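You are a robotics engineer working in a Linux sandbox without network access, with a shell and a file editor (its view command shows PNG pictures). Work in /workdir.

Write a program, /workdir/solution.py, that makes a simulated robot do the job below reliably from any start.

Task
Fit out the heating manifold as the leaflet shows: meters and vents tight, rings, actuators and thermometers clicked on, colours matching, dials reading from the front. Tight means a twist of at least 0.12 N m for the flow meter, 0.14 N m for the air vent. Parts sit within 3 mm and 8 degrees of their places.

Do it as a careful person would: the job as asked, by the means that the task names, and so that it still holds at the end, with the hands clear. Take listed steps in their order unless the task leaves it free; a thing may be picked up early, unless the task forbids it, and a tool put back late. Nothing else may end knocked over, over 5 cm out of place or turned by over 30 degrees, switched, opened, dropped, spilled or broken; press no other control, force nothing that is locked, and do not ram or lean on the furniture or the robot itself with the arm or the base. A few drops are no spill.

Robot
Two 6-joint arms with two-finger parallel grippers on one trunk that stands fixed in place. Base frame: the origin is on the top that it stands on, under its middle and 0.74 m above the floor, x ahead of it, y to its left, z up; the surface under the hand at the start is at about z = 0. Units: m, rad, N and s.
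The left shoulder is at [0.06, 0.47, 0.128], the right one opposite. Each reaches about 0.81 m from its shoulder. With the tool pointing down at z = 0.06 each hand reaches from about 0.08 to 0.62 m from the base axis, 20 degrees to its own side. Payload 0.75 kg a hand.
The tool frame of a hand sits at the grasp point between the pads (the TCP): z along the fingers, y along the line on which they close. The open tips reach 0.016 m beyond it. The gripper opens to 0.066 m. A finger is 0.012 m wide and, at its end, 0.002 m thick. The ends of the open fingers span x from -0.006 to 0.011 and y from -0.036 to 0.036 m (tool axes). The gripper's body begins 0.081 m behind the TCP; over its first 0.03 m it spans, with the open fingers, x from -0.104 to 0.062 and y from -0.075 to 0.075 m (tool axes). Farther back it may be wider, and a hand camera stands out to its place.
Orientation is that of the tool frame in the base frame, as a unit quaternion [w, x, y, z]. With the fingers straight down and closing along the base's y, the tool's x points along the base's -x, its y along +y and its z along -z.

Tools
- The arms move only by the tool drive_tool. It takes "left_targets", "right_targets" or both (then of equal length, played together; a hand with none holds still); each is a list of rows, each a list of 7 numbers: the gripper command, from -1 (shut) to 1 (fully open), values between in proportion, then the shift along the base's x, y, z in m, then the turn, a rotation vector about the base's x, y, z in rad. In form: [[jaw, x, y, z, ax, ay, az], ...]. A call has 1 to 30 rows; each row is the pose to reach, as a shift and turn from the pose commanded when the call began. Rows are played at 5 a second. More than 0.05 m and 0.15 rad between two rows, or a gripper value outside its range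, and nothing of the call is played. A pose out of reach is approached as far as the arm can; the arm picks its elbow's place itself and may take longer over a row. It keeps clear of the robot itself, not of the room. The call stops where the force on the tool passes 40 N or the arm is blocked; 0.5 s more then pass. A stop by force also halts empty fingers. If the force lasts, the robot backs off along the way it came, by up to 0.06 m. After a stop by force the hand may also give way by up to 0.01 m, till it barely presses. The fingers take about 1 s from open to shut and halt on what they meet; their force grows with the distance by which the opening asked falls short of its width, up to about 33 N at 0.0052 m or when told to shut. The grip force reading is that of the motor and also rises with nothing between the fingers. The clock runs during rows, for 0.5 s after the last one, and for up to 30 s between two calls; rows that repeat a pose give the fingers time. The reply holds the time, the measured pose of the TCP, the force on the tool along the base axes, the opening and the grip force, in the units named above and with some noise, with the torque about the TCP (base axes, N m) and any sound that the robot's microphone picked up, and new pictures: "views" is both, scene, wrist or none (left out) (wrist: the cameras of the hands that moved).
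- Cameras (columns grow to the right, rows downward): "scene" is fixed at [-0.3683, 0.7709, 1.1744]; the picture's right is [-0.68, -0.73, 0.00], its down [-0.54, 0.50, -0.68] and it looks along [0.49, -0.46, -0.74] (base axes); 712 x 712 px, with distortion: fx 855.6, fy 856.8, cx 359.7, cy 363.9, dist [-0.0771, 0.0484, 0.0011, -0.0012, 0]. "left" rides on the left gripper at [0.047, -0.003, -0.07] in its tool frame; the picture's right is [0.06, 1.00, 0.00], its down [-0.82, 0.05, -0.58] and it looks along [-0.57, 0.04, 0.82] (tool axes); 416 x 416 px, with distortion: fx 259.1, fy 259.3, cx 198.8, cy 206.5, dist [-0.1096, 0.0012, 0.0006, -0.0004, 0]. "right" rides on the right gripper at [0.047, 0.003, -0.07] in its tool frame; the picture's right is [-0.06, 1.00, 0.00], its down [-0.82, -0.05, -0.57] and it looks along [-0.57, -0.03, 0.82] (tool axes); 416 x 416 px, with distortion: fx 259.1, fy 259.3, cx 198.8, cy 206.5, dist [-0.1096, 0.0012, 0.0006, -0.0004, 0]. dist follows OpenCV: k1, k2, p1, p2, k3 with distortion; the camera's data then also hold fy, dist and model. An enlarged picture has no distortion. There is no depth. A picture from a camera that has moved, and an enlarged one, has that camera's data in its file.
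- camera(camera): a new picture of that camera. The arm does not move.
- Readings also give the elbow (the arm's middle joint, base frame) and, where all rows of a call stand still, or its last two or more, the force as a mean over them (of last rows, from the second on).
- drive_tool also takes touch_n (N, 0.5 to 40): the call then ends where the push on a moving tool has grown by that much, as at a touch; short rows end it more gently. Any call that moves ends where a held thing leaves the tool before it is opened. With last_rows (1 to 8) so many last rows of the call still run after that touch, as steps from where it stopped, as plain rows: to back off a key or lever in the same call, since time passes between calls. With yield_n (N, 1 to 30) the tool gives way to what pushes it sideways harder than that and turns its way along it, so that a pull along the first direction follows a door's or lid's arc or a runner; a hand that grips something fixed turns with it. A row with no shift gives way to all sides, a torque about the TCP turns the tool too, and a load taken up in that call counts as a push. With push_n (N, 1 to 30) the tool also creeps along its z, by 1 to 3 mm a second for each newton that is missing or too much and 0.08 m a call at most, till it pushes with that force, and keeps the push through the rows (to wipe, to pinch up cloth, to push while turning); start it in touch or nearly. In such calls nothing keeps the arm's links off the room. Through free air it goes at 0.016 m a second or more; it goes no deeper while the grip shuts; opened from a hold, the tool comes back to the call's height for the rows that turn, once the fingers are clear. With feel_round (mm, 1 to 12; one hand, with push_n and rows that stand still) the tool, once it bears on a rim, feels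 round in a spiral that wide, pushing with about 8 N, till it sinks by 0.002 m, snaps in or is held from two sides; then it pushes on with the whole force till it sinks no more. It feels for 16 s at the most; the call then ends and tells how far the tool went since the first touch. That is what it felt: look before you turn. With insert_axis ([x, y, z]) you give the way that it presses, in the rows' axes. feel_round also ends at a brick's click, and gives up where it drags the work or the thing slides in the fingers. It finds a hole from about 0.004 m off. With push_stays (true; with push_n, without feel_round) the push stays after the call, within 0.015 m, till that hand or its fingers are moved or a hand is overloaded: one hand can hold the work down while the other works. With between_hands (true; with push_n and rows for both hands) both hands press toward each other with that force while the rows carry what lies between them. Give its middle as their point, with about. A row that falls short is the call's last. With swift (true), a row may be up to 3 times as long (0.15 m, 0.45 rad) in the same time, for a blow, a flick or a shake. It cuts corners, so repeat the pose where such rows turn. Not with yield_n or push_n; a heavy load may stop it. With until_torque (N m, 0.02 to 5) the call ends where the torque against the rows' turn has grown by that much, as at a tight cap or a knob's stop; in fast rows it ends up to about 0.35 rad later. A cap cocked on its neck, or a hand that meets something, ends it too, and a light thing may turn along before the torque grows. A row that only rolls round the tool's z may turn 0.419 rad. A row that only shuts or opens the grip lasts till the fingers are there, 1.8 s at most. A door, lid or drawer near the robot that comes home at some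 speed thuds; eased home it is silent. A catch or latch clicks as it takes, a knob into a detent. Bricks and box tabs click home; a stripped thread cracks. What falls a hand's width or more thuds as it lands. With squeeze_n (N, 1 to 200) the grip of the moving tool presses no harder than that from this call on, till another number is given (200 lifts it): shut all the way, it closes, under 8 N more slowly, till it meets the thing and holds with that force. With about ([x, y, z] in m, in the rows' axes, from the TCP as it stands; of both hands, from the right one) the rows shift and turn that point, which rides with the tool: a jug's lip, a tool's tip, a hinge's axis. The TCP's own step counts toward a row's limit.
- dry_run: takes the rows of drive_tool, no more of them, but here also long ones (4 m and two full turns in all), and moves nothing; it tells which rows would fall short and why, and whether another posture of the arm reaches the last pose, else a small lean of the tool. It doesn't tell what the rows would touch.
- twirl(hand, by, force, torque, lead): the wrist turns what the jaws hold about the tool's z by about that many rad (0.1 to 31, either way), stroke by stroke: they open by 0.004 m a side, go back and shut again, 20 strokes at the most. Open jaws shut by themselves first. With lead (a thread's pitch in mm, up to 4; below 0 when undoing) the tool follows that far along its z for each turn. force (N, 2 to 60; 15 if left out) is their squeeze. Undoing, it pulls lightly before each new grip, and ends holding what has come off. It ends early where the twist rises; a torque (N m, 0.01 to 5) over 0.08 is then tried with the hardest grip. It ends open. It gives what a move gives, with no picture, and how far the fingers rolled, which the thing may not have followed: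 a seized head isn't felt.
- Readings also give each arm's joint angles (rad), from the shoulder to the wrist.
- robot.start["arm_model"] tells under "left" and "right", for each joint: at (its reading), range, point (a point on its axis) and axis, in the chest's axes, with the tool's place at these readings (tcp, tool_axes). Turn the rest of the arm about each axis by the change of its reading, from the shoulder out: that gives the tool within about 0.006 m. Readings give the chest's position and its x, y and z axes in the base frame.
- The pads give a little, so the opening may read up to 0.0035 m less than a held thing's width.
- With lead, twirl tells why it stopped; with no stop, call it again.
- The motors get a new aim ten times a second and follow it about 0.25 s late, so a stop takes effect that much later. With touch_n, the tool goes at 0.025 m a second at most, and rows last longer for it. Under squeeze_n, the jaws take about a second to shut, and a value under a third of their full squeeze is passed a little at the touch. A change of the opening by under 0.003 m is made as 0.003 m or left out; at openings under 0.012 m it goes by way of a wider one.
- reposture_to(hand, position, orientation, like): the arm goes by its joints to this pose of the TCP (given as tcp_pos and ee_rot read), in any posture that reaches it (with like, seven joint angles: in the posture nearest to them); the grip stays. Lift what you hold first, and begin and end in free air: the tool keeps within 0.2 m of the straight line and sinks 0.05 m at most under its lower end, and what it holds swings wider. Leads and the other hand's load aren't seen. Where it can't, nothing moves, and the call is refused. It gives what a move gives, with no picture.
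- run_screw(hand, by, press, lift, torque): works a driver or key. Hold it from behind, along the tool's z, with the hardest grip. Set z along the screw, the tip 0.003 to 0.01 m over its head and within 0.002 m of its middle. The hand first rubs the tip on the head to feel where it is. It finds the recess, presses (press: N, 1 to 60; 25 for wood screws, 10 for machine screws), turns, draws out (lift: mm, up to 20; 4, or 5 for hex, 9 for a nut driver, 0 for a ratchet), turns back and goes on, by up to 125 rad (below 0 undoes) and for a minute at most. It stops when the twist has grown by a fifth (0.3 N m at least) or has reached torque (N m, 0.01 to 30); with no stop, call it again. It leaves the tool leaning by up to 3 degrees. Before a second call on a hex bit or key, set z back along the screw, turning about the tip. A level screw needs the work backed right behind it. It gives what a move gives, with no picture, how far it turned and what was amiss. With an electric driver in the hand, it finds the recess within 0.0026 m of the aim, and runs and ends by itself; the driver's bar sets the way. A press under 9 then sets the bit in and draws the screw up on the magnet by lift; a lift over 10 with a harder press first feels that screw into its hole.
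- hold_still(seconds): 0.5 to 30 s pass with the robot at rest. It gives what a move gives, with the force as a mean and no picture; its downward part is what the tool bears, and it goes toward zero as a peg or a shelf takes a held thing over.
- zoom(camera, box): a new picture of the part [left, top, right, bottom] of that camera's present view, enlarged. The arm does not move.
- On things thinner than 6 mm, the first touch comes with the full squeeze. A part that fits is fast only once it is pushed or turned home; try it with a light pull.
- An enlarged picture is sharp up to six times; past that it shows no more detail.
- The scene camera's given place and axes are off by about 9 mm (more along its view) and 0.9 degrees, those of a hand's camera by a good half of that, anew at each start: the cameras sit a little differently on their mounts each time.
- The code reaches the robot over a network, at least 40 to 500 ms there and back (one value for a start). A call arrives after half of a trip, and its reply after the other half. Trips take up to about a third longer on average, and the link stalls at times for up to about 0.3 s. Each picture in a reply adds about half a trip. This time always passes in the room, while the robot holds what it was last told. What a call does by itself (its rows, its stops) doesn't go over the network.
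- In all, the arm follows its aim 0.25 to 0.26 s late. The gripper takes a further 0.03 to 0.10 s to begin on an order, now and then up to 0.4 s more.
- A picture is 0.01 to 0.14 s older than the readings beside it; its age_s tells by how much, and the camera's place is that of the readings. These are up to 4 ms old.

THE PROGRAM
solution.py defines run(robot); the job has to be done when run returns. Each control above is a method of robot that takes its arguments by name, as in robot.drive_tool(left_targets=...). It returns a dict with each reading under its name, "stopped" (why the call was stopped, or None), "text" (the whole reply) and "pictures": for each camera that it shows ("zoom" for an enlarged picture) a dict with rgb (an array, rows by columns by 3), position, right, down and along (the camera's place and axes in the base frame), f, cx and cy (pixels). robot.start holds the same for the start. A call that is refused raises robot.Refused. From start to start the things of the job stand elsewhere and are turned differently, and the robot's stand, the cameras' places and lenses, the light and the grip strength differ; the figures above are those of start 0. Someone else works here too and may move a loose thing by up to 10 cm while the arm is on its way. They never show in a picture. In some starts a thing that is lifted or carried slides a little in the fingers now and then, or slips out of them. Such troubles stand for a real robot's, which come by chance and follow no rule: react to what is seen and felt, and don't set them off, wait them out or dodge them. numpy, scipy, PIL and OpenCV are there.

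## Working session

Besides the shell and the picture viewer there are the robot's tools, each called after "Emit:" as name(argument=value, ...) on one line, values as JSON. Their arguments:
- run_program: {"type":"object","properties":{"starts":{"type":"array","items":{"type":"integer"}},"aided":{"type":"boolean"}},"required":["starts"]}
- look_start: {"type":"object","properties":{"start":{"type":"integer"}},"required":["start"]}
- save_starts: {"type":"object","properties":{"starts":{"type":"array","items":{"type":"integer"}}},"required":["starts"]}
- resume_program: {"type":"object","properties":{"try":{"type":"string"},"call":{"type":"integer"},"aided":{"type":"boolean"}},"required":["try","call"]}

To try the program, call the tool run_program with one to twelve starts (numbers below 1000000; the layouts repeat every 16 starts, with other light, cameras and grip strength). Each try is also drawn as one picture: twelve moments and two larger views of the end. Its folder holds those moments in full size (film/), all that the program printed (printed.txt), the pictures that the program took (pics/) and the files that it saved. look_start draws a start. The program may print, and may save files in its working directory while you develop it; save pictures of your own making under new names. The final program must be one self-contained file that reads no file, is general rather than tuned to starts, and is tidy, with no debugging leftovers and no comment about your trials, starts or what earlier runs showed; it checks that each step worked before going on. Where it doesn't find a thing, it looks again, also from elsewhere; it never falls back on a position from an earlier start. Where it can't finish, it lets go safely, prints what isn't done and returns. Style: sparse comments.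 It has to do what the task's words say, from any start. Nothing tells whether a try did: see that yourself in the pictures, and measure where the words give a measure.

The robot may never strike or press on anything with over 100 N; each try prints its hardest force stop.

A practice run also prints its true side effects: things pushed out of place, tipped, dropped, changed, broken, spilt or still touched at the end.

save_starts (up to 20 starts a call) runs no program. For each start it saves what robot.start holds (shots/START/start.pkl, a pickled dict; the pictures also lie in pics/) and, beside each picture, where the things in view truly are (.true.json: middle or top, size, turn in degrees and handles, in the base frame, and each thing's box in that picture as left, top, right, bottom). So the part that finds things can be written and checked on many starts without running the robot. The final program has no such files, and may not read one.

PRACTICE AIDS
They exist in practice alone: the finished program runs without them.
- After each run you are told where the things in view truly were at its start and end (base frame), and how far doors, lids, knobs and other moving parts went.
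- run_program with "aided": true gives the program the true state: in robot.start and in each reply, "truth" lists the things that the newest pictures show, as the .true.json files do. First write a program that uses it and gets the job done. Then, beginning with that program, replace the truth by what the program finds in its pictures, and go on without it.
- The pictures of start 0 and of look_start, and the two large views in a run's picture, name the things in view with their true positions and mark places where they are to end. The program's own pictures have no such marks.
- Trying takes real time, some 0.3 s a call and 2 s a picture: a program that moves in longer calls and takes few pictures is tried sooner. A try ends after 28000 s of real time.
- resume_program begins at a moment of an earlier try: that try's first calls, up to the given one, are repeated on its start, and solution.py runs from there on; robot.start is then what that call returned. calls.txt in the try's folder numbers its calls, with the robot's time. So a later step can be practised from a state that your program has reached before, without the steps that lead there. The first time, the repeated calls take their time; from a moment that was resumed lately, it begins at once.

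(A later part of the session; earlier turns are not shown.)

Emit:
run_program(starts=[11004,11000,11001,11002,11003,11005,11006,11007,11008,11009,11010,11011])

```text
start 11004: the program ran to its end; ended at 1760 s after 1237 calls; force stops 0; side effects: none; picture: runs/069_start11004/film.png
truly, at the start (base frame, m): lock collar middle [0.429, 0.313, 0.006], turned 157.0 degrees; lock collar middle [0.436, 0.501, 0.006], turned 114.0 degrees; lock collar middle [0.187, 0.393, 0.006], turned -11.0 degrees; lock collar middle [0.166, 0.275, 0.006], turned 2.0 degrees; flow meter middle [0.32, 0.404, 0.05], turned -83.0 degrees; valve adapter ring middle [0.247, -0.252, 0.006], turned -82.0 degrees; yellow actuator middle [0.229, -0.455, 0.026], turned -115.0 degrees; flow meter middle [0.327, 0.352, 0.05], turned -83.0 degrees; valve adapter ring middle [0.181, -0.357, 0.006], turned 108.0 degrees; green actuator middle [0.404, -0.251, 0.026], turned -76.0 degrees; flow meter middle [0.333, 0.299, 0.05], turned -83.0 degrees; valve adapter ring middle [0.36, -0.32, 0.006], turned -117.0 degrees; orange actuator middle [0.447, -0.329, 0.021], turned -60.0 degrees; flow meter middle [0.339, 0.247, 0.05], turned -83.0 degrees; valve adapter ring middle [0.26, -0.312, 0.006], turned -98.0 degrees; purple actuator middle [0.307, -0.404, 0.026], turned -105.0 degrees
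truly, at the end (base frame, m): lock collar middle [0.355, -0.063, 0.09], turned 141.0 degrees; lock collar middle [0.355, 0.048, 0.09], turned -21.0 degrees; lock collar middle [0.355, -0.007, 0.09], turned -163.0 degrees; lock collar middle [0.355, -0.118, 0.09], turned 32.0 degrees; flow meter middle [0.355, 0.048, 0.092], turned -170.0 degrees; yellow actuator middle [0.27, 0.047, 0.092], turned -160.0 degrees; flow meter middle [0.355, -0.007, 0.092], turned -126.0 degrees; green actuator middle [0.27, -0.008, 0.092], turned 2.0 degrees; flow meter middle [0.355, -0.063, 0.092], turned 83.0 degrees; orange actuator middle [0.27, -0.063, 0.092], turned -44.0 degrees; flow meter middle [0.355, -0.118, 0.092], turned -106.0 degrees; purple actuator middle [0.27, -0.118, 0.092], turned -61.0 degrees; air vent middle [0.27, -0.173, 0.089], turned -160.0 degrees; red thermometer middle [0.355, 0.105, 0.078], turned -90.0 degrees; air vent middle [0.355, -0.173, 0.089], turned -137.0 degrees; blue thermometer middle [0.27, 0.105, 0.078], turned -90.0 degrees

start 11000: the program ran to its end; ended at 1336 s after 1090 calls; force stops 0; side effects: none; picture: runs/069_start11000/film.png
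truly, at the start (base frame, m): lock collar middle [0.339, 0.302, 0.006], turned 61.0 degrees; lock collar middle [0.181, 0.197, 0.006], turned 52.0 degrees; lock collar middle [0.439, 0.423, 0.006], turned 6.0 degrees; lock collar middle [0.129, 0.012, 0.006], turned -141.0 degrees; flow meter middle [0.364, 0.548, 0.05], turned -99.0 degrees; valve adapter ring middle [0.189, -0.168, 0.006], turned 174.0 degrees; yellow actuator middle [0.139, -0.326, 0.026], turned -108.0 degrees; flow meter middle [0.356, 0.495, 0.05], turned -99.0 degrees; valve adapter ring middle [0.128, -0.131, 0.006], turned -60.0 degrees; green actuator middle [0.367, -0.16, 0.026], turned -99.0 degrees; flow meter middle [0.347, 0.443, 0.05], turned -99.0 degrees; valve adapter ring middle [0.292, -0.157, 0.006], turned -105.0 degrees; orange actuator middle [0.307, -0.318, 0.026], turned -101.0 degrees; flow meter middle [0.339, 0.39, 0.05], turned -99.0 degrees; valve adapter ring middle [0.24, -0.258, 0.006], turned -106.0 degrees; purple actuator middle [0.383, -0.275, 0.021], turned 177.0 degrees
truly, at the end (base frame, m): lock collar middle [0.356, 0.092, 0.09], turned 45.0 degrees; lock collar middle [0.354, 0.038, 0.09], turned -52.0 degrees; lock collar middle [0.354, 0.148, 0.09], turned -173.0 degrees; lock collar middle [0.355, -0.018, 0.09], turned -81.0 degrees; flow meter middle [0.355, 0.148, 0.092], turned 141.0 degrees; yellow actuator middle [0.27, 0.147, 0.092], turned -63.0 degrees; flow meter middle [0.355, 0.092, 0.092], turned -145.0 degrees; green actuator middle [0.27, 0.093, 0.092], turned -85.0 degrees; flow meter middle [0.355, 0.038, 0.092], turned 82.0 degrees; orange actuator middle [0.27, 0.037, 0.092], turned -71.0 degrees; flow meter middle [0.355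, -0.018, 0.092], turned 5.0 degrees; purple actuator middle [0.27, -0.017, 0.092], turned 61.0 degrees; air vent middle [0.27, -0.073, 0.089], turned -70.0 degrees; red thermometer middle [0.355, 0.205, 0.078], turned -90.0 degrees; air vent middle [0.355, -0.073, 0.089], turned 171.0 degrees; blue thermometer middle [0.27, 0.205, 0.078], turned -91.0 degrees

start 11001: the program ran to its end; ended at 1992 s after 1238 calls; force stops 0; side effects: none; picture: runs/069_start11001/film.png
truly, at the start (base frame, m): lock collar middle [0.027, 0.254, 0.006], turned -130.0 degrees; lock collar middle [0.275, 0.22, 0.006], turned 87.0 degrees; lock collar middle [0.162, 0.147, 0.006], turned 173.0 degrees; lock collar middle [0.202, 0.463, 0.006], turned 153.0 degrees; flow meter middle [0.42, 0.414, 0.05], turned -76.0 degrees; valve adapter ring middle [0.172, -0.259, 0.006], turned -89.0 degrees; yellow actuator middle [0.139, -0.323, 0.026], turned -66.0 degrees; flow meter middle [0.433, 0.363, 0.05], turned -76.0 degrees; valve adapter ring middle [0.236, -0.29, 0.006], turned -116.0 degrees; green actuator middle [0.366, -0.276, 0.026], turned -76.0 degrees; flow meter middle [0.447, 0.311, 0.05], turned -76.0 degrees; valve adapter ring middle [0.303, -0.254, 0.006], turned -92.0 degrees; orange actuator middle [0.299, -0.47, 0.021], turned 61.0 degrees; flow meter middle [0.46, 0.26, 0.05], turned -76.0 degrees; valve adapter ring middle [0.308, -0.349, 0.006], turned -110.0 degrees; purple actuator middle [0.392, -0.394, 0.026], turned -121.0 degrees
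truly, at the end (base frame, m): lock collar middle [0.355, -0.007, 0.09], turned -130.0 degrees; lock collar middle [0.356, -0.063, 0.09], turned 163.0 degrees; lock collar middle [0.355, -0.117, 0.09], turned -172.0 degrees; lock collar middle [0.355, 0.047, 0.09], turned 48.0 degrees; flow meter middle [0.355, 0.048, 0.092], turned -165.0 degrees; yellow actuator middle [0.27, 0.048, 0.092], turned -155.0 degrees; flow meter middle [0.355, -0.007, 0.092], turned -120.0 degrees; green actuator middle [0.27, -0.007, 0.092], turned -91.0 degrees; flow meter middle [0.355, -0.062, 0.092], turned 69.0 degrees; orange actuator middle [0.27, -0.062, 0.092], turned -178.0 degrees; flow meter middle [0.355, -0.117, 0.092], turned -135.0 degrees; purple actuator middle [0.27, -0.117, 0.092], turned -79.0 degrees; air vent middle [0.27, -0.173, 0.089], turned -146.0 degrees; red thermometer middle [0.355, 0.105, 0.078], turned -89.0 degrees; air vent middle [0.355, -0.173, 0.089], turned -121.0 degrees; blue thermometer middle [0.27, 0.105, 0.078], turned -91.0 degrees
Trying again after: the adapter ring stuck on its way

start 11002: the program ran to its end; ended at 1459 s after 1128 calls; force stops 0; side effects: none; picture: runs/069_start11002/film.png
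truly, at the start (base frame, m): lock collar middle [0.132, 0.29, 0.006], turned 100.0 degrees; lock collar middle [0.151, 0.08, 0.006], turned 166.0 degrees; lock collar middle [0.239, 0.393, 0.006], turned 17.0 degrees; lock collar middle [0.428, 0.162, 0.006], turned -99.0 degrees; flow meter middle [0.417, 0.499, 0.05], turned -87.0 degrees; valve adapter ring middle [0.143, -0.109, 0.006], turned -58.0 degrees; yellow actuator middle [0.262, -0.39, 0.026], turned -94.0 degrees; flow meter middle [0.42, 0.446, 0.05], turned -87.0 degrees; valve adapter ring middle [0.168, -0.301, 0.006], turned -51.0 degrees; green actuator middle [0.447, -0.21, 0.026], turned -61.0 degrees; flow meter middle [0.422, 0.393, 0.05], turned -87.0 degrees; valve adapter ring middle [0.307, -0.205, 0.006], turned -89.0 degrees; orange actuator middle [0.42, -0.401, 0.026], turned -86.0 degrees; flow meter middle [0.425, 0.34, 0.05], turned -87.0 degrees; valve adapter ring middle [0.298, -0.281, 0.006], turned 94.0 degrees; purple actuator middle [0.426, -0.318, 0.026], turned -89.0 degrees
truly, at the end (base frame, m): lock collar middle [0.355, 0.042, 0.09], turned 54.0 degrees; lock collar middle [0.355, -0.068, 0.09], turned 165.0 degrees; lock collar middle [0.354, 0.098, 0.09], turned -58.0 degrees; lock collar middle [0.355, -0.012, 0.09], turned 22.0 degrees; flow meter middle [0.355, 0.098, 0.092], turned 152.0 degrees; yellow actuator middle [0.27, 0.098, 0.092], turned -48.0 degrees; flow meter middle [0.355, 0.043, 0.092], turned -139.0 degrees; green actuator middle [0.27, 0.043, 0.092], turned -31.0 degrees; flow meter middle [0.355, -0.012, 0.092], turned -163.0 degrees; orange actuator middle [0.27, -0.012, 0.092], turned -41.0 degrees; flow meter middle [0.355, -0.067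, 0.092], turned 50.0 degrees; purple actuator middle [0.27, -0.067, 0.092], turned -59.0 degrees; air vent middle [0.27, -0.123, 0.089], turned -177.0 degrees; red thermometer middle [0.355, 0.155, 0.078], turned -90.0 degrees; air vent middle [0.355, -0.123, 0.089], turned 173.0 degrees; blue thermometer middle [0.27, 0.155, 0.078], turned -91.0 degrees

start 11003: the program ran to its end; ended at 1496 s after 1160 calls; force stops 0; side effects: none; picture: runs/069_start11003/film.png
truly, at the start (base frame, m): lock collar middle [0.161, 0.255, 0.006], turned 46.0 degrees; lock collar middle [0.604, 0.357, 0.006], turned 56.0 degrees; lock collar middle [0.16, -0.06, 0.006], turned 22.0 degrees; flow meter middle [0.376, 0.463, 0.05], turned -100.0 degrees; valve adapter ring middle [0.201, -0.214, 0.006], turned -104.0 degrees; yellow actuator middle [0.137, -0.253, 0.026], turned -80.0 degrees; flow meter middle [0.367, 0.411, 0.05], turned -100.0 degrees; valve adapter ring middle [0.241, -0.305, 0.006], turned -98.0 degrees; green actuator middle [0.425, -0.221, 0.021], turned 137.0 degrees; flow meter middle [0.358, 0.359, 0.05], turned -100.0 degrees; valve adapter ring middle [0.305, -0.208, 0.006], turned -75.0 degrees; orange actuator middle [0.269, -0.396, 0.026], turned -95.0 degrees; flow meter middle [0.349, 0.307, 0.05], turned -100.0 degrees; valve adapter ring middle [0.34, -0.285, 0.006], turned -90.0 degrees; purple actuator middle [0.4, -0.344, 0.026], turned -86.0 degrees; air vent middle [0.317, 0.473, 0.047], turned -100.0 degrees
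truly, at the end (base frame, m): lock collar middle [0.356, -0.012, 0.09], turned 16.0 degrees; lock collar middle [0.355, 0.043, 0.09], turned -169.0 degrees; lock collar middle [0.355, 0.098, 0.09], turned 161.0 degrees; lock collar middle [0.355, -0.068, 0.09], turned 36.0 degrees; flow meter middle [0.355, 0.098, 0.092], turned 170.0 degrees; yellow actuator middle [0.27, 0.098, 0.092], turned -31.0 degrees; flow meter middle [0.355, 0.043, 0.092], turned -145.0 degrees; green actuator middle [0.27, 0.043, 0.092], turned 112.0 degrees; flow meter middle [0.355, -0.012, 0.092], turned 80.0 degrees; orange actuator middle [0.27, -0.012, 0.092], turned -65.0 degrees; flow meter middle [0.355, -0.067, 0.092], turned 51.0 degrees; purple actuator middle [0.27, -0.067, 0.092], turned -58.0 degrees; air vent middle [0.27, -0.123, 0.089], turned 170.0 degrees; red thermometer middle [0.355, 0.155, 0.078], turned -91.0 degrees; air vent middle [0.355, -0.123, 0.089], turned -175.0 degrees; blue thermometer middle [0.27, 0.155, 0.078], turned -91.0 degrees

start 11005: the program ran to its end; ended at 1513 s after 1182 calls; force stops 0; side effects: none; picture: runs/069_start11005/film.png
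truly, at the start (base frame, m): lock collar middle [0.44, 0.226, 0.006], turned 83.0 degrees; lock collar middle [0.468, 0.572, 0.006], turned 81.0 degrees; lock collar middle [0.388, 0.631, 0.006], turned -78.0 degrees; lock collar middle [0.431, 0.483, 0.006], turned -88.0 degrees; flow meter middle [0.34, 0.523, 0.05], turned -94.0 degrees; valve adapter ring middle [0.197, -0.185, 0.006], turned -94.0 degrees; yellow actuator middle [0.179, -0.318, 0.026], turned -89.0 degrees; flow meter middle [0.337, 0.47, 0.05], turned -94.0 degrees; valve adapter ring middle [0.223, -0.258, 0.006], turned -96.0 degrees; green actuator middle [0.431, -0.171, 0.026], turned -117.0 degrees; flow meter middle [0.333, 0.417, 0.05], turned -94.0 degrees; valve adapter ring middle [0.288, -0.188, 0.006], turned -109.0 degrees; orange actuator middle [0.271, -0.36, 0.026], turned -115.0 degrees; flow meter middle [0.33, 0.364, 0.05], turned -94.0 degrees; valve adapter ring middle [0.313, -0.26, 0.006], turned -109.0 degrees; purple actuator middle [0.464, -0.245, 0.026], turned -54.0 degrees
truly, at the end (base frame, m): lock collar middle [0.355, -0.017, 0.09], turned -157.0 degrees; lock collar middle [0.355, 0.093, 0.09], turned -69.0 degrees; lock collar middle [0.355, 0.148, 0.09], turned 132.0 degrees; lock collar middle [0.355, 0.038, 0.09], turned 92.0 degrees; flow meter middle [0.355, 0.148, 0.092], turned 161.0 degrees; yellow actuator middle [0.27, 0.148, 0.092], turned -29.0 degrees; flow meter middle [0.355, 0.093, 0.092], turned 85.0 degrees; green actuator middle [0.27, 0.092, 0.092], turned -102.0 degrees; flow meter middle [0.355, 0.038, 0.092], turned -153.0 degrees; orange actuator middle [0.27, 0.038, 0.092], turned -85.0 degrees; flow meter middle [0.355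, -0.017, 0.092], turned 14.0 degrees; purple actuator middle [0.27, -0.018, 0.092], turned 2.0 degrees; air vent middle [0.27, -0.073, 0.089], turned -62.0 degrees; red thermometer middle [0.355, 0.205, 0.078], turned -91.0 degrees; air vent middle [0.355, -0.073, 0.089], turned 169.0 degrees; blue thermometer middle [0.27, 0.205, 0.078], turned -90.0 degrees
Trying again after: stopped in row 4 (right hand): the held thing left the tool; the commanded pose is now the measured one

start 11006: the program ran to its end; ended at 1621 s after 1269 calls; force stops 0; side effects: none; picture: runs/069_start11006/film.png
truly, at the start (base frame, m): lock collar middle [0.25, 0.434, 0.006], turned 3.0 degrees; lock collar middle [0.136, 0.193, 0.006], turned -180.0 degrees; lock collar middle [0.463, 0.15, 0.006], turned 161.0 degrees; lock collar middle [0.103, 0.343, 0.006], turned -121.0 degrees; flow meter middle [0.489, 0.4, 0.05], turned -95.0 degrees; valve adapter ring middle [0.14, -0.255, 0.006], turned -117.0 degrees; yellow actuator middle [0.161, -0.344, 0.021], turned 145.0 degrees; flow meter middle [0.484, 0.347, 0.05], turned -95.0 degrees; valve adapter ring middle [0.238, -0.328, 0.006], turned -124.0 degrees; green actuator middle [0.382, -0.264, 0.026], turned -76.0 degrees; flow meter middle [0.48, 0.294, 0.05], turned -95.0 degrees; valve adapter ring middle [0.316, -0.287, 0.006], turned -80.0 degrees; orange actuator middle [0.354, -0.466, 0.021], turned -175.0 degrees; flow meter middle [0.475, 0.241, 0.05], turned -95.0 degrees; valve adapter ring middle [0.241, -0.256, 0.006], turned -74.0 degrees; purple actuator middle [0.422, -0.376, 0.026], turned -112.0 degrees
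truly, at the end (base frame, m): lock collar middle [0.355, 0.048, 0.09], turned -73.0 degrees; lock collar middle [0.355, -0.063, 0.09], turned -103.0 degrees; lock collar middle [0.355, -0.117, 0.09], turned 71.0 degrees; lock collar middle [0.354, -0.007, 0.09], turned 134.0 degrees; flow meter middle [0.355, 0.048, 0.092], turned 176.0 degrees; yellow actuator middle [0.27, 0.048, 0.092], turned 123.0 degrees; flow meter middle [0.355, -0.007, 0.092], turned -164.0 degrees; green actuator middle [0.27, -0.007, 0.092], turned -90.0 degrees; flow meter middle [0.355, -0.062, 0.092], turned 102.0 degrees; orange actuator middle [0.27, -0.062, 0.092], turned -179.0 degrees; flow meter middle [0.355, -0.117, 0.092], turned -95.0 degrees; purple actuator middle [0.27, -0.117, 0.092], turned -51.0 degrees; air vent middle [0.27, -0.173, 0.089], turned -161.0 degrees; red thermometer middle [0.355, 0.105, 0.078], turned -91.0 degrees; air vent middle [0.355, -0.173, 0.089], turned -103.0 degrees; blue thermometer middle [0.27, 0.105, 0.078], turned -91.0 degrees

start 11007: the program ran to its end; ended at 1705 s after 1140 calls; force stops 0; side effects: none; picture: runs/069_start11007/film.png
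truly, at the start (base frame, m): lock collar middle [0.425, 0.602, 0.006], turned 156.0 degrees; lock collar middle [0.488, 0.385, 0.006], turned 40.0 degrees; lock collar middle [0.333, 0.613, 0.006], turned 149.0 degrees; lock collar middle [0.162, 0.155, 0.006], turned -97.0 degrees; flow meter middle [0.389, 0.481, 0.05], turned -126.0 degrees; valve adapter ring middle [0.153, -0.108, 0.006], turned -124.0 degrees; yellow actuator middle [0.127, -0.317, 0.026], turned -86.0 degrees; flow meter middle [0.358, 0.438, 0.05], turned -126.0 degrees; valve adapter ring middle [0.188, -0.221, 0.006], turned -125.0 degrees; green actuator middle [0.368, -0.159, 0.026], turned -94.0 degrees; flow meter middle [0.327, 0.396, 0.05], turned -126.0 degrees; valve adapter ring middle [0.297, -0.168, 0.006], turned -127.0 degrees; orange actuator middle [0.447, -0.329, 0.026], turned -66.0 degrees; flow meter middle [0.296, 0.353, 0.05], turned -126.0 degrees; valve adapter ring middle [0.286, -0.289, 0.006], turned -57.0 degrees; purple actuator middle [0.371, -0.27, 0.026], turned -95.0 degrees
truly, at the end (base frame, m): lock collar middle [0.354, 0.092, 0.09], turned -6.0 degrees; lock collar middle [0.354, 0.037, 0.09], turned -81.0 degrees; lock collar middle [0.356, 0.148, 0.09], turned -19.0 degrees; lock collar middle [0.355, -0.018, 0.09], turned 68.0 degrees; flow meter middle [0.355, 0.148, 0.092], turned 147.0 degrees; yellow actuator middle [0.27, 0.148, 0.092], turned -101.0 degrees; flow meter middle [0.355, 0.092, 0.092], turned 95.0 degrees; green actuator middle [0.27, 0.092, 0.092], turned -79.0 degrees; flow meter middle [0.355, 0.037, 0.092], turned 69.0 degrees; orange actuator middle [0.27, 0.038, 0.092], turned -19.0 degrees; flow meter middle [0.355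, -0.018, 0.092], turned 11.0 degrees; purple actuator middle [0.27, -0.018, 0.092], turned -64.0 degrees; air vent middle [0.27, -0.073, 0.089], turned -74.0 degrees; red thermometer middle [0.355, 0.205, 0.078], turned -91.0 degrees; air vent middle [0.355, -0.073, 0.089], turned 144.0 degrees; blue thermometer middle [0.27, 0.205, 0.078], turned -91.0 degrees
Trying again after: the yellow actuator is not where it was seen

start 11008: the program ran to its end; ended at 1562 s after 1172 calls; force stops 0; side effects: none; picture: runs/069_start11008/film.png
truly, at the start (base frame, m): lock collar middle [0.21, 0.491, 0.006], turned 7.0 degrees; lock collar middle [0.506, 0.5, 0.006], turned 38.0 degrees; lock collar middle [0.073, 0.188, 0.006], turned 140.0 degrees; lock collar middle [0.163, 0.338, 0.006], turned -123.0 degrees; flow meter middle [0.337, 0.561, 0.05], turned -77.0 degrees; valve adapter ring middle [0.129, -0.108, 0.006], turned -89.0 degrees; yellow actuator middle [0.168, -0.322, 0.021], turned -29.0 degrees; flow meter middle [0.349, 0.509, 0.05], turned -77.0 degrees; valve adapter ring middle [0.177, -0.246, 0.006], turned -111.0 degrees; green actuator middle [0.405, -0.174, 0.026], turned -85.0 degrees; flow meter middle [0.36, 0.457, 0.05], turned -77.0 degrees; valve adapter ring middle [0.328, -0.179, 0.006], turned -124.0 degrees; orange actuator middle [0.446, -0.318, 0.026], turned -118.0 degrees; flow meter middle [0.372, 0.406, 0.05], turned -77.0 degrees; valve adapter ring middle [0.25, -0.255, 0.006], turned -63.0 degrees; purple actuator middle [0.47, -0.181, 0.026], turned -75.0 degrees
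truly, at the end (base frame, m): lock collar middle [0.356, 0.092, 0.09], turned -98.0 degrees; lock collar middle [0.356, 0.148, 0.09], turned -98.0 degrees; lock collar middle [0.354, -0.017, 0.09], turned -69.0 degrees; lock collar middle [0.355, 0.038, 0.09], turned 148.0 degrees; flow meter middle [0.355, 0.148, 0.092], turned 178.0 degrees; yellow actuator middle [0.27, 0.148, 0.092], turned 90.0 degrees; flow meter middle [0.355, 0.092, 0.092], turned 95.0 degrees; green actuator middle [0.27, 0.093, 0.092], turned -69.0 degrees; flow meter middle [0.355, 0.038, 0.092], turned -152.0 degrees; orange actuator middle [0.27, 0.037, 0.092], turned -72.0 degrees; flow meter middle [0.355, -0.017, 0.092], turned 58.0 degrees; purple actuator middle [0.27, -0.018, 0.092], turned -46.0 degrees; air vent middle [0.27, -0.073, 0.089], turned -32.0 degrees; red thermometer middle [0.355, 0.205, 0.078], turned -91.0 degrees; air vent middle [0.355, -0.073, 0.089], turned 43.0 degrees; blue thermometer middle [0.27, 0.205, 0.078], turned -89.0 degrees
Trying again after: the adapter ring is not where it was seen

start 11009: the program ran to its end; ended at 1904 s after 1225 calls; force stops 0; side effects: none; picture: runs/069_start11009/film.png
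truly, at the start (base frame, m): lock collar middle [0.201, 0.228, 0.006], turned -72.0 degrees; lock collar middle [0.142, -0.04, 0.006], turned 150.0 degrees; lock collar middle [0.181, 0.465, 0.006], turned 98.0 degrees; lock collar middle [0.159, 0.371, 0.006], turned 152.0 degrees; flow meter middle [0.403, 0.392, 0.05], turned -91.0 degrees; valve adapter ring middle [0.166, -0.173, 0.006], turned -106.0 degrees; yellow actuator middle [0.127, -0.296, 0.026], turned -128.0 degrees; flow meter middle [0.402, 0.339, 0.05], turned -91.0 degrees; valve adapter ring middle [0.222, -0.308, 0.006], turned -74.0 degrees; green actuator middle [0.38, -0.289, 0.021], turned -179.0 degrees; flow meter middle [0.401, 0.286, 0.05], turned -91.0 degrees; valve adapter ring middle [0.31, -0.27, 0.006], turned -71.0 degrees; flow meter middle [0.4, 0.233, 0.05], turned -91.0 degrees; valve adapter ring middle [0.309, -0.329, 0.006], turned -75.0 degrees; purple actuator middle [0.334, -0.406, 0.026], turned -87.0 degrees; air vent middle [0.343, 0.393, 0.047], turned -91.0 degrees
truly, at the end (base frame, m): lock collar middle [0.354, -0.007, 0.09], turned -102.0 degrees; lock collar middle [0.354, -0.118, 0.09], turned 165.0 degrees; lock collar middle [0.354, 0.048, 0.09], turned -6.0 degrees; lock collar middle [0.355, -0.062, 0.09], turned -58.0 degrees; flow meter middle [0.355, 0.048, 0.092], turned -178.0 degrees; yellow actuator middle [0.27, 0.048, 0.092], turned 142.0 degrees; flow meter middle [0.355, -0.007, 0.092], turned -128.0 degrees; green actuator middle [0.27, -0.008, 0.092], turned -165.0 degrees; flow meter middle [0.355, -0.062, 0.092], turned 89.0 degrees; orange actuator middle [0.27, -0.063, 0.092], turned -53.0 degrees; flow meter middle [0.355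, -0.118, 0.092], turned -122.0 degrees; purple actuator middle [0.27, -0.118, 0.092], turned -41.0 degrees; air vent middle [0.27, -0.173, 0.089], turned 154.0 degrees; red thermometer middle [0.355, 0.105, 0.078], turned -90.0 degrees; air vent middle [0.355, -0.173, 0.089], turned -157.0 degrees; blue thermometer middle [0.27, 0.105, 0.078], turned -90.0 degrees

start 11010: the program ran to its end; ended at 1641 s after 1293 calls; force stops 1, the hardest at 40 N; side effects: none; picture: runs/069_start11010/film.png
truly, at the start (base frame, m): lock collar middle [0.263, 0.373, 0.006], turned 156.0 degrees; lock collar middle [0.259, 0.269, 0.006], turned -166.0 degrees; lock collar middle [0.197, 0.245, 0.006], turned -73.0 degrees; lock collar middle [0.189, 0.533, 0.006], turned 108.0 degrees; flow meter middle [0.414, 0.468, 0.05], turned -91.0 degrees; valve adapter ring middle [0.178, -0.217, 0.006], turned -99.0 degrees; yellow actuator middle [0.13, -0.297, 0.026], turned -125.0 degrees; flow meter middle [0.414, 0.415, 0.05], turned -91.0 degrees; valve adapter ring middle [0.276, -0.345, 0.006], turned -88.0 degrees; green actuator middle [0.376, -0.218, 0.021], turned 11.0 degrees; flow meter middle [0.413, 0.362, 0.05], turned -91.0 degrees; valve adapter ring middle [0.269, -0.21, 0.006], turned -80.0 degrees; orange actuator middle [0.372, -0.404, 0.021], turned 59.0 degrees; flow meter middle [0.412, 0.309, 0.05], turned -91.0 degrees; valve adapter ring middle [0.305, -0.275, 0.006], turned -110.0 degrees; purple actuator middle [0.393, -0.29, 0.026], turned -105.0 degrees
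truly, at the end (base frame, m): lock collar middle [0.355, 0.043, 0.09], turned 66.0 degrees; lock collar middle [0.355, -0.012, 0.09], turned 148.0 degrees; lock collar middle [0.356, -0.068, 0.09], turned -58.0 degrees; lock collar middle [0.354, 0.098, 0.09], turned -12.0 degrees; flow meter middle [0.355, 0.098, 0.092], turned -175.0 degrees; yellow actuator middle [0.27, 0.097, 0.092], turned -140.0 degrees; flow meter middle [0.355, 0.043, 0.092], turned -151.0 degrees; green actuator middle [0.27, 0.043, 0.092], turned 91.0 degrees; flow meter middle [0.355, -0.012, 0.092], turned 66.0 degrees; orange actuator middle [0.27, -0.013, 0.092], turned 59.0 degrees; flow meter middle [0.355, -0.068, 0.092], turned 40.0 degrees; purple actuator middle [0.27, -0.067, 0.092], turned -76.0 degrees; air vent middle [0.27, -0.123, 0.089], turned 178.0 degrees; red thermometer middle [0.355, 0.155, 0.078], turned -90.0 degrees; air vent middle [0.355, -0.123, 0.089], turned -131.0 degrees; blue thermometer middle [0.27, 0.155, 0.078], turned -90.0 degrees

start 11011: the program ran to its end; ended at 1451 s after 1161 calls; force stops 0; side effects: none; picture: runs/069_start11011/film.png
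truly, at the start (base frame, m): lock collar middle [0.449, 0.44, 0.006], turned 16.0 degrees; lock collar middle [0.188, 0.312, 0.006], turned -124.0 degrees; lock collar middle [0.364, 0.141, 0.006], turned 166.0 degrees; lock collar middle [0.23, 0.525, 0.006], turned 46.0 degrees; flow meter middle [0.335, 0.449, 0.05], turned -85.0 degrees; valve adapter ring middle [0.082, -0.102, 0.006], turned -140.0 degrees; yellow actuator middle [0.076, -0.321, 0.026], turned -108.0 degrees; flow meter middle [0.34, 0.396, 0.05], turned -85.0 degrees; valve adapter ring middle [0.188, -0.259, 0.006], turned -106.0 degrees; green actuator middle [0.353, -0.227, 0.026], turned -126.0 degrees; flow meter middle [0.345, 0.344, 0.05], turned -85.0 degrees; valve adapter ring middle [0.229, -0.202, 0.006], turned -97.0 degrees; flow meter middle [0.35, 0.291, 0.05], turned -85.0 degrees; valve adapter ring middle [0.155, -0.19, 0.006], turned -119.0 degrees; purple actuator middle [0.372, -0.301, 0.026], turned -75.0 degrees; air vent middle [0.276, 0.443, 0.047], turned -85.0 degrees
truly, at the end (base frame, m): lock collar middle [0.305, 0.043, 0.09], turned -130.0 degrees; lock collar middle [0.305, -0.012, 0.09], turned 147.0 degrees; lock collar middle [0.305, -0.068, 0.09], turned -120.0 degrees; lock collar middle [0.305, 0.097, 0.09], turned -59.0 degrees; flow meter middle [0.305, 0.097, 0.092], turned 170.0 degrees; yellow actuator middle [0.22, 0.097, 0.092], turned 87.0 degrees; flow meter middle [0.305, 0.043, 0.092], turned -129.0 degrees; green actuator middle [0.22, 0.043, 0.092], turned -111.0 degrees; flow meter middle [0.305, -0.012, 0.092], turned -144.0 degrees; orange actuator middle [0.22, -0.013, 0.092], turned -81.0 degrees; flow meter middle [0.305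, -0.068, 0.092], turned 111.0 degrees; purple actuator middle [0.22, -0.068, 0.092], turned -44.0 degrees; air vent middle [0.22, -0.123, 0.089], turned 24.0 degrees; red thermometer middle [0.305, 0.155, 0.078], turned -91.0 degrees; air vent middle [0.305, -0.123, 0.089], turned -29.0 degrees; blue thermometer middle [0.22, 0.155, 0.078], turned -90.0 degrees
Trying again after: the lock collar is not where it was seen
```

```bash
cd /workdir; ls runs/069_start11010; grep -v "drive_tool$\|camera$\|dry_run$" runs/069_start11010/calls.txt | head; for r in runs/069_*; do echo $r $(cat $r/printed.txt | wc -l) $(grep -c "Not done" $r/printed.txt); done; cat dev/mix.py dev/seq.py; ls runs/069_start11010/pics | tail -8
```

```text
calls.txt
film
film.png
pics
printed.txt
solution.py
1 0.8 s reposture_to
3 6.0 s reposture_to
runs/069_start11000 0 0
runs/069_start11001 1 0
runs/069_start11002 0 0
runs/069_start11003 0 0
runs/069_start11004 0 0
runs/069_start11005 1 0
runs/069_start11006 0 0
runs/069_start11007 1 0
runs/069_start11008 1 0
runs/069_start11009 0 0
runs/069_start11010 0 0
runs/069_start11011 1 0
import sys,cv2,numpy as np,glob
ims=[]
for a in sys.argv[1:]:
    if 'start' in a: run=a; continue
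    f=glob.glob(f'/workdir/runs/{run}/pics/{int(a):03d}_*.png')[0]
    im=cv2.resize(cv2.imread(f),(416,416)); cv2.putText(im,run[-4:]+' '+f.split('/')[-1],(5,15),0,0.5,(0,255,255),1); ims.append(im)
c=4
while len(ims)%c: ims.append(np.zeros_like(ims[0]))
cv2.imwrite('/workdir/v/a.png',np.vstack([np.hstack(ims[i:i+c]) for i in range(0,len(ims),c)]))
import sys,glob,json,numpy as np
# lists pictures with the camera's place: run lo hi
run=sys.argv[1]; lo,hi=int(sys.argv[2]),int(sys.argv[3]); last=None; out=[]
for f in sorted(glob.glob(f'/workdir/runs/{run}/pics/*.json'),key=lambda f:int(f.split('/')[-1].split('_')[0])):
    n=int(f.split('/')[-1].split('_')[0])
    if not lo<=n<=hi or 'true' in f: continue
    p=json.load(open(f)); at=np.array(p['position'])+0.085*np.array(p['along'])
    if last is not None and np.linalg.norm(at-last[1])<0.001 and n-last[0]<3: out.pop()
    out.append(f"{n}{f.split('_')[-1][0]}({at[0]*1000:.0f},{at[1]*1000:.0f},{at[2]*1000:.0f})"); last=n,at
print(' '.join(out))
991_right.json
991_right.png
992_right.json
992_right.png
995_left.json
995_left.png
996_left.json
996_left.png
```

View /workdir/runs/069_start11010/film.png

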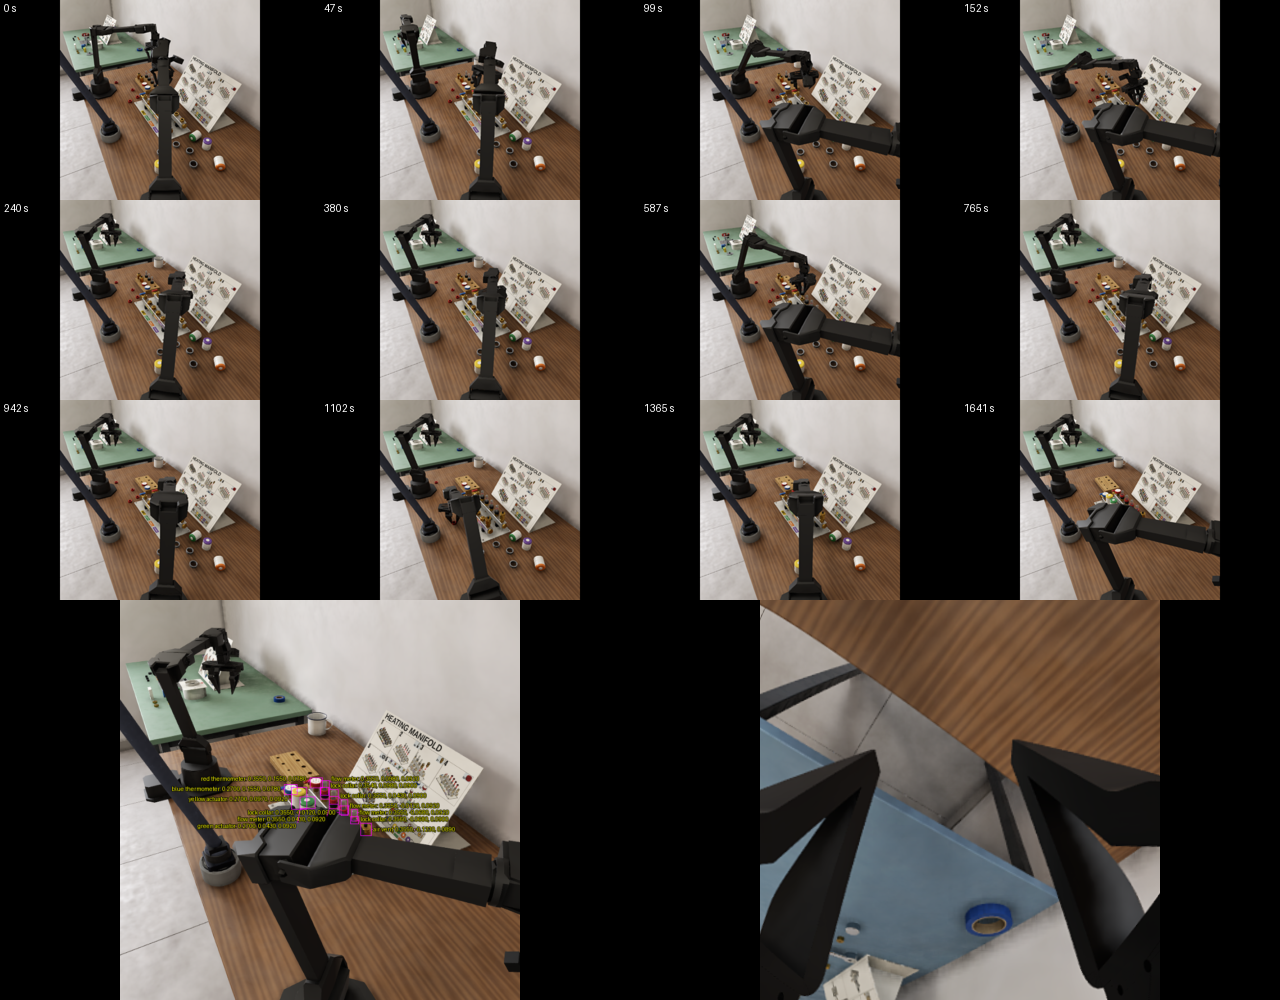

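```bash
cd /workdir && A=""; for r in runs/069_*; do n=$(ls $r/pics | grep png | sed 's/_.*//' | sort -n | tail -1); A="$A $(basename $r) $n"; done; python dev/mix.py $A; grep -n "def bear" -A32 solution.py; grep -n "def send" -A26 solution.py
```

```text
1020:    def bear(self, goal, force=0.0):
1021-        """Aims at a pose near by and bears straight down there, whatever holds the hand back."""
1022-        q = self.joints_for(goal)[0]
1023-        loaded = q - force * self.chain.jacobian(q)[2] / STIFFNESS
1024-        first = self.present_aim()
1025-        self.lean = np.clip((loaded - self.q) / 0.005, -1, 1)
1026-        last = loaded + self.lag(q, self.lean)
1027-        count = int(norm(self.chain.pose(last).p - self.chain.pose(first).p) / 0.006) + 1
1028-        self.play([*np.linspace(first, last, count + 1), last], bearing=True)
1029-
1030-    def grip(self, opening):
1031-        self.play([self.present_aim()] * 2, opening, self.target is not None)
1032-
1033-
1034-def hand_pose(p, yaw, tilt=0.0):
1035-    """Fingers down; yaw is the way the camera looks, and tilt swings the fingers that way."""
1036-    return Pose(p, rot(EZ * yaw) @ rot(-EY * tilt) @ DOWN)
1037-
1038-
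1039-# ---------------------------------------------------------------- what is where
1040-
1041-class Thing:
1042-    def __init__(self, kind, pose):
1043-        self.kind, self.pose = kind, pose
1044-        self.range = np.inf
1045-        self.site = None
1046-        self.held = False
1047-        self.dial_read = False
1048-
1049-    @property
1050-    def body(self):
1051-        return self.kind.solids, self.pose
1052-
897:    def send(self, rows, target):
898-        rows = [[self.jaw] + floats(row) for row in rows]
899-        reply = self.robot.drive_tool(**{self.name + "_targets": rows})
900-        self.read(reply)
901-        short = re.search(r"out of reach\D*(\d+)", reply["text"])
902-        stopped = reply["stopped"] or (f"the {self.name} hand fell short in row {short[1]}" if short else "")
903-        last = re.search(r"in row (\d+)", stopped)
904-        if "measured one" in stopped:
905-            self.aim, self.target, self.lean = self.reading.R, self.q, np.zeros(6)
906-        else:
907-            self.aim = rot(rows[min(int(last[1]), len(rows)) - 1 if last else -1][4:]) @ self.aim
908-            self.target = None if stopped else target
909-        return stopped
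910-
911-    def play(self, aims, jaw=None, bearing=False):
912-        """Sends the rows for a list of joint aims."""
913-        self.jaw = self.jaw if jaw is None else float(np.clip(2 * jaw / OPEN - 1, -1, 1))
914-        miss = rotvec(self.aim @ self.chain.pose(aims[0]).R.T)
915-        offset = np.r_[0, 0, 0, np.linalg.lstsq(self.chain.jacobian(aims[0])[3:, 3:], miss, rcond=0.05)[0]]
916-        poses = [self.chain.pose(aims[0] + offset)]
917-        for before, q in zip(aims, aims[1:]):
918-            step = self.chain.pose(q + offset).minus(poses[-1])
919-            count = int(max(norm(step[:3]) / 0.047, norm(step[3:]) / 0.14)) + 1
920-            poses += [self.chain.pose(between + offset) for between in np.linspace(before, q, count + 1)[1:]]
921-        stopped = ""
922-        while len(poses) > 1 and not stopped:
923-            rows = []
```

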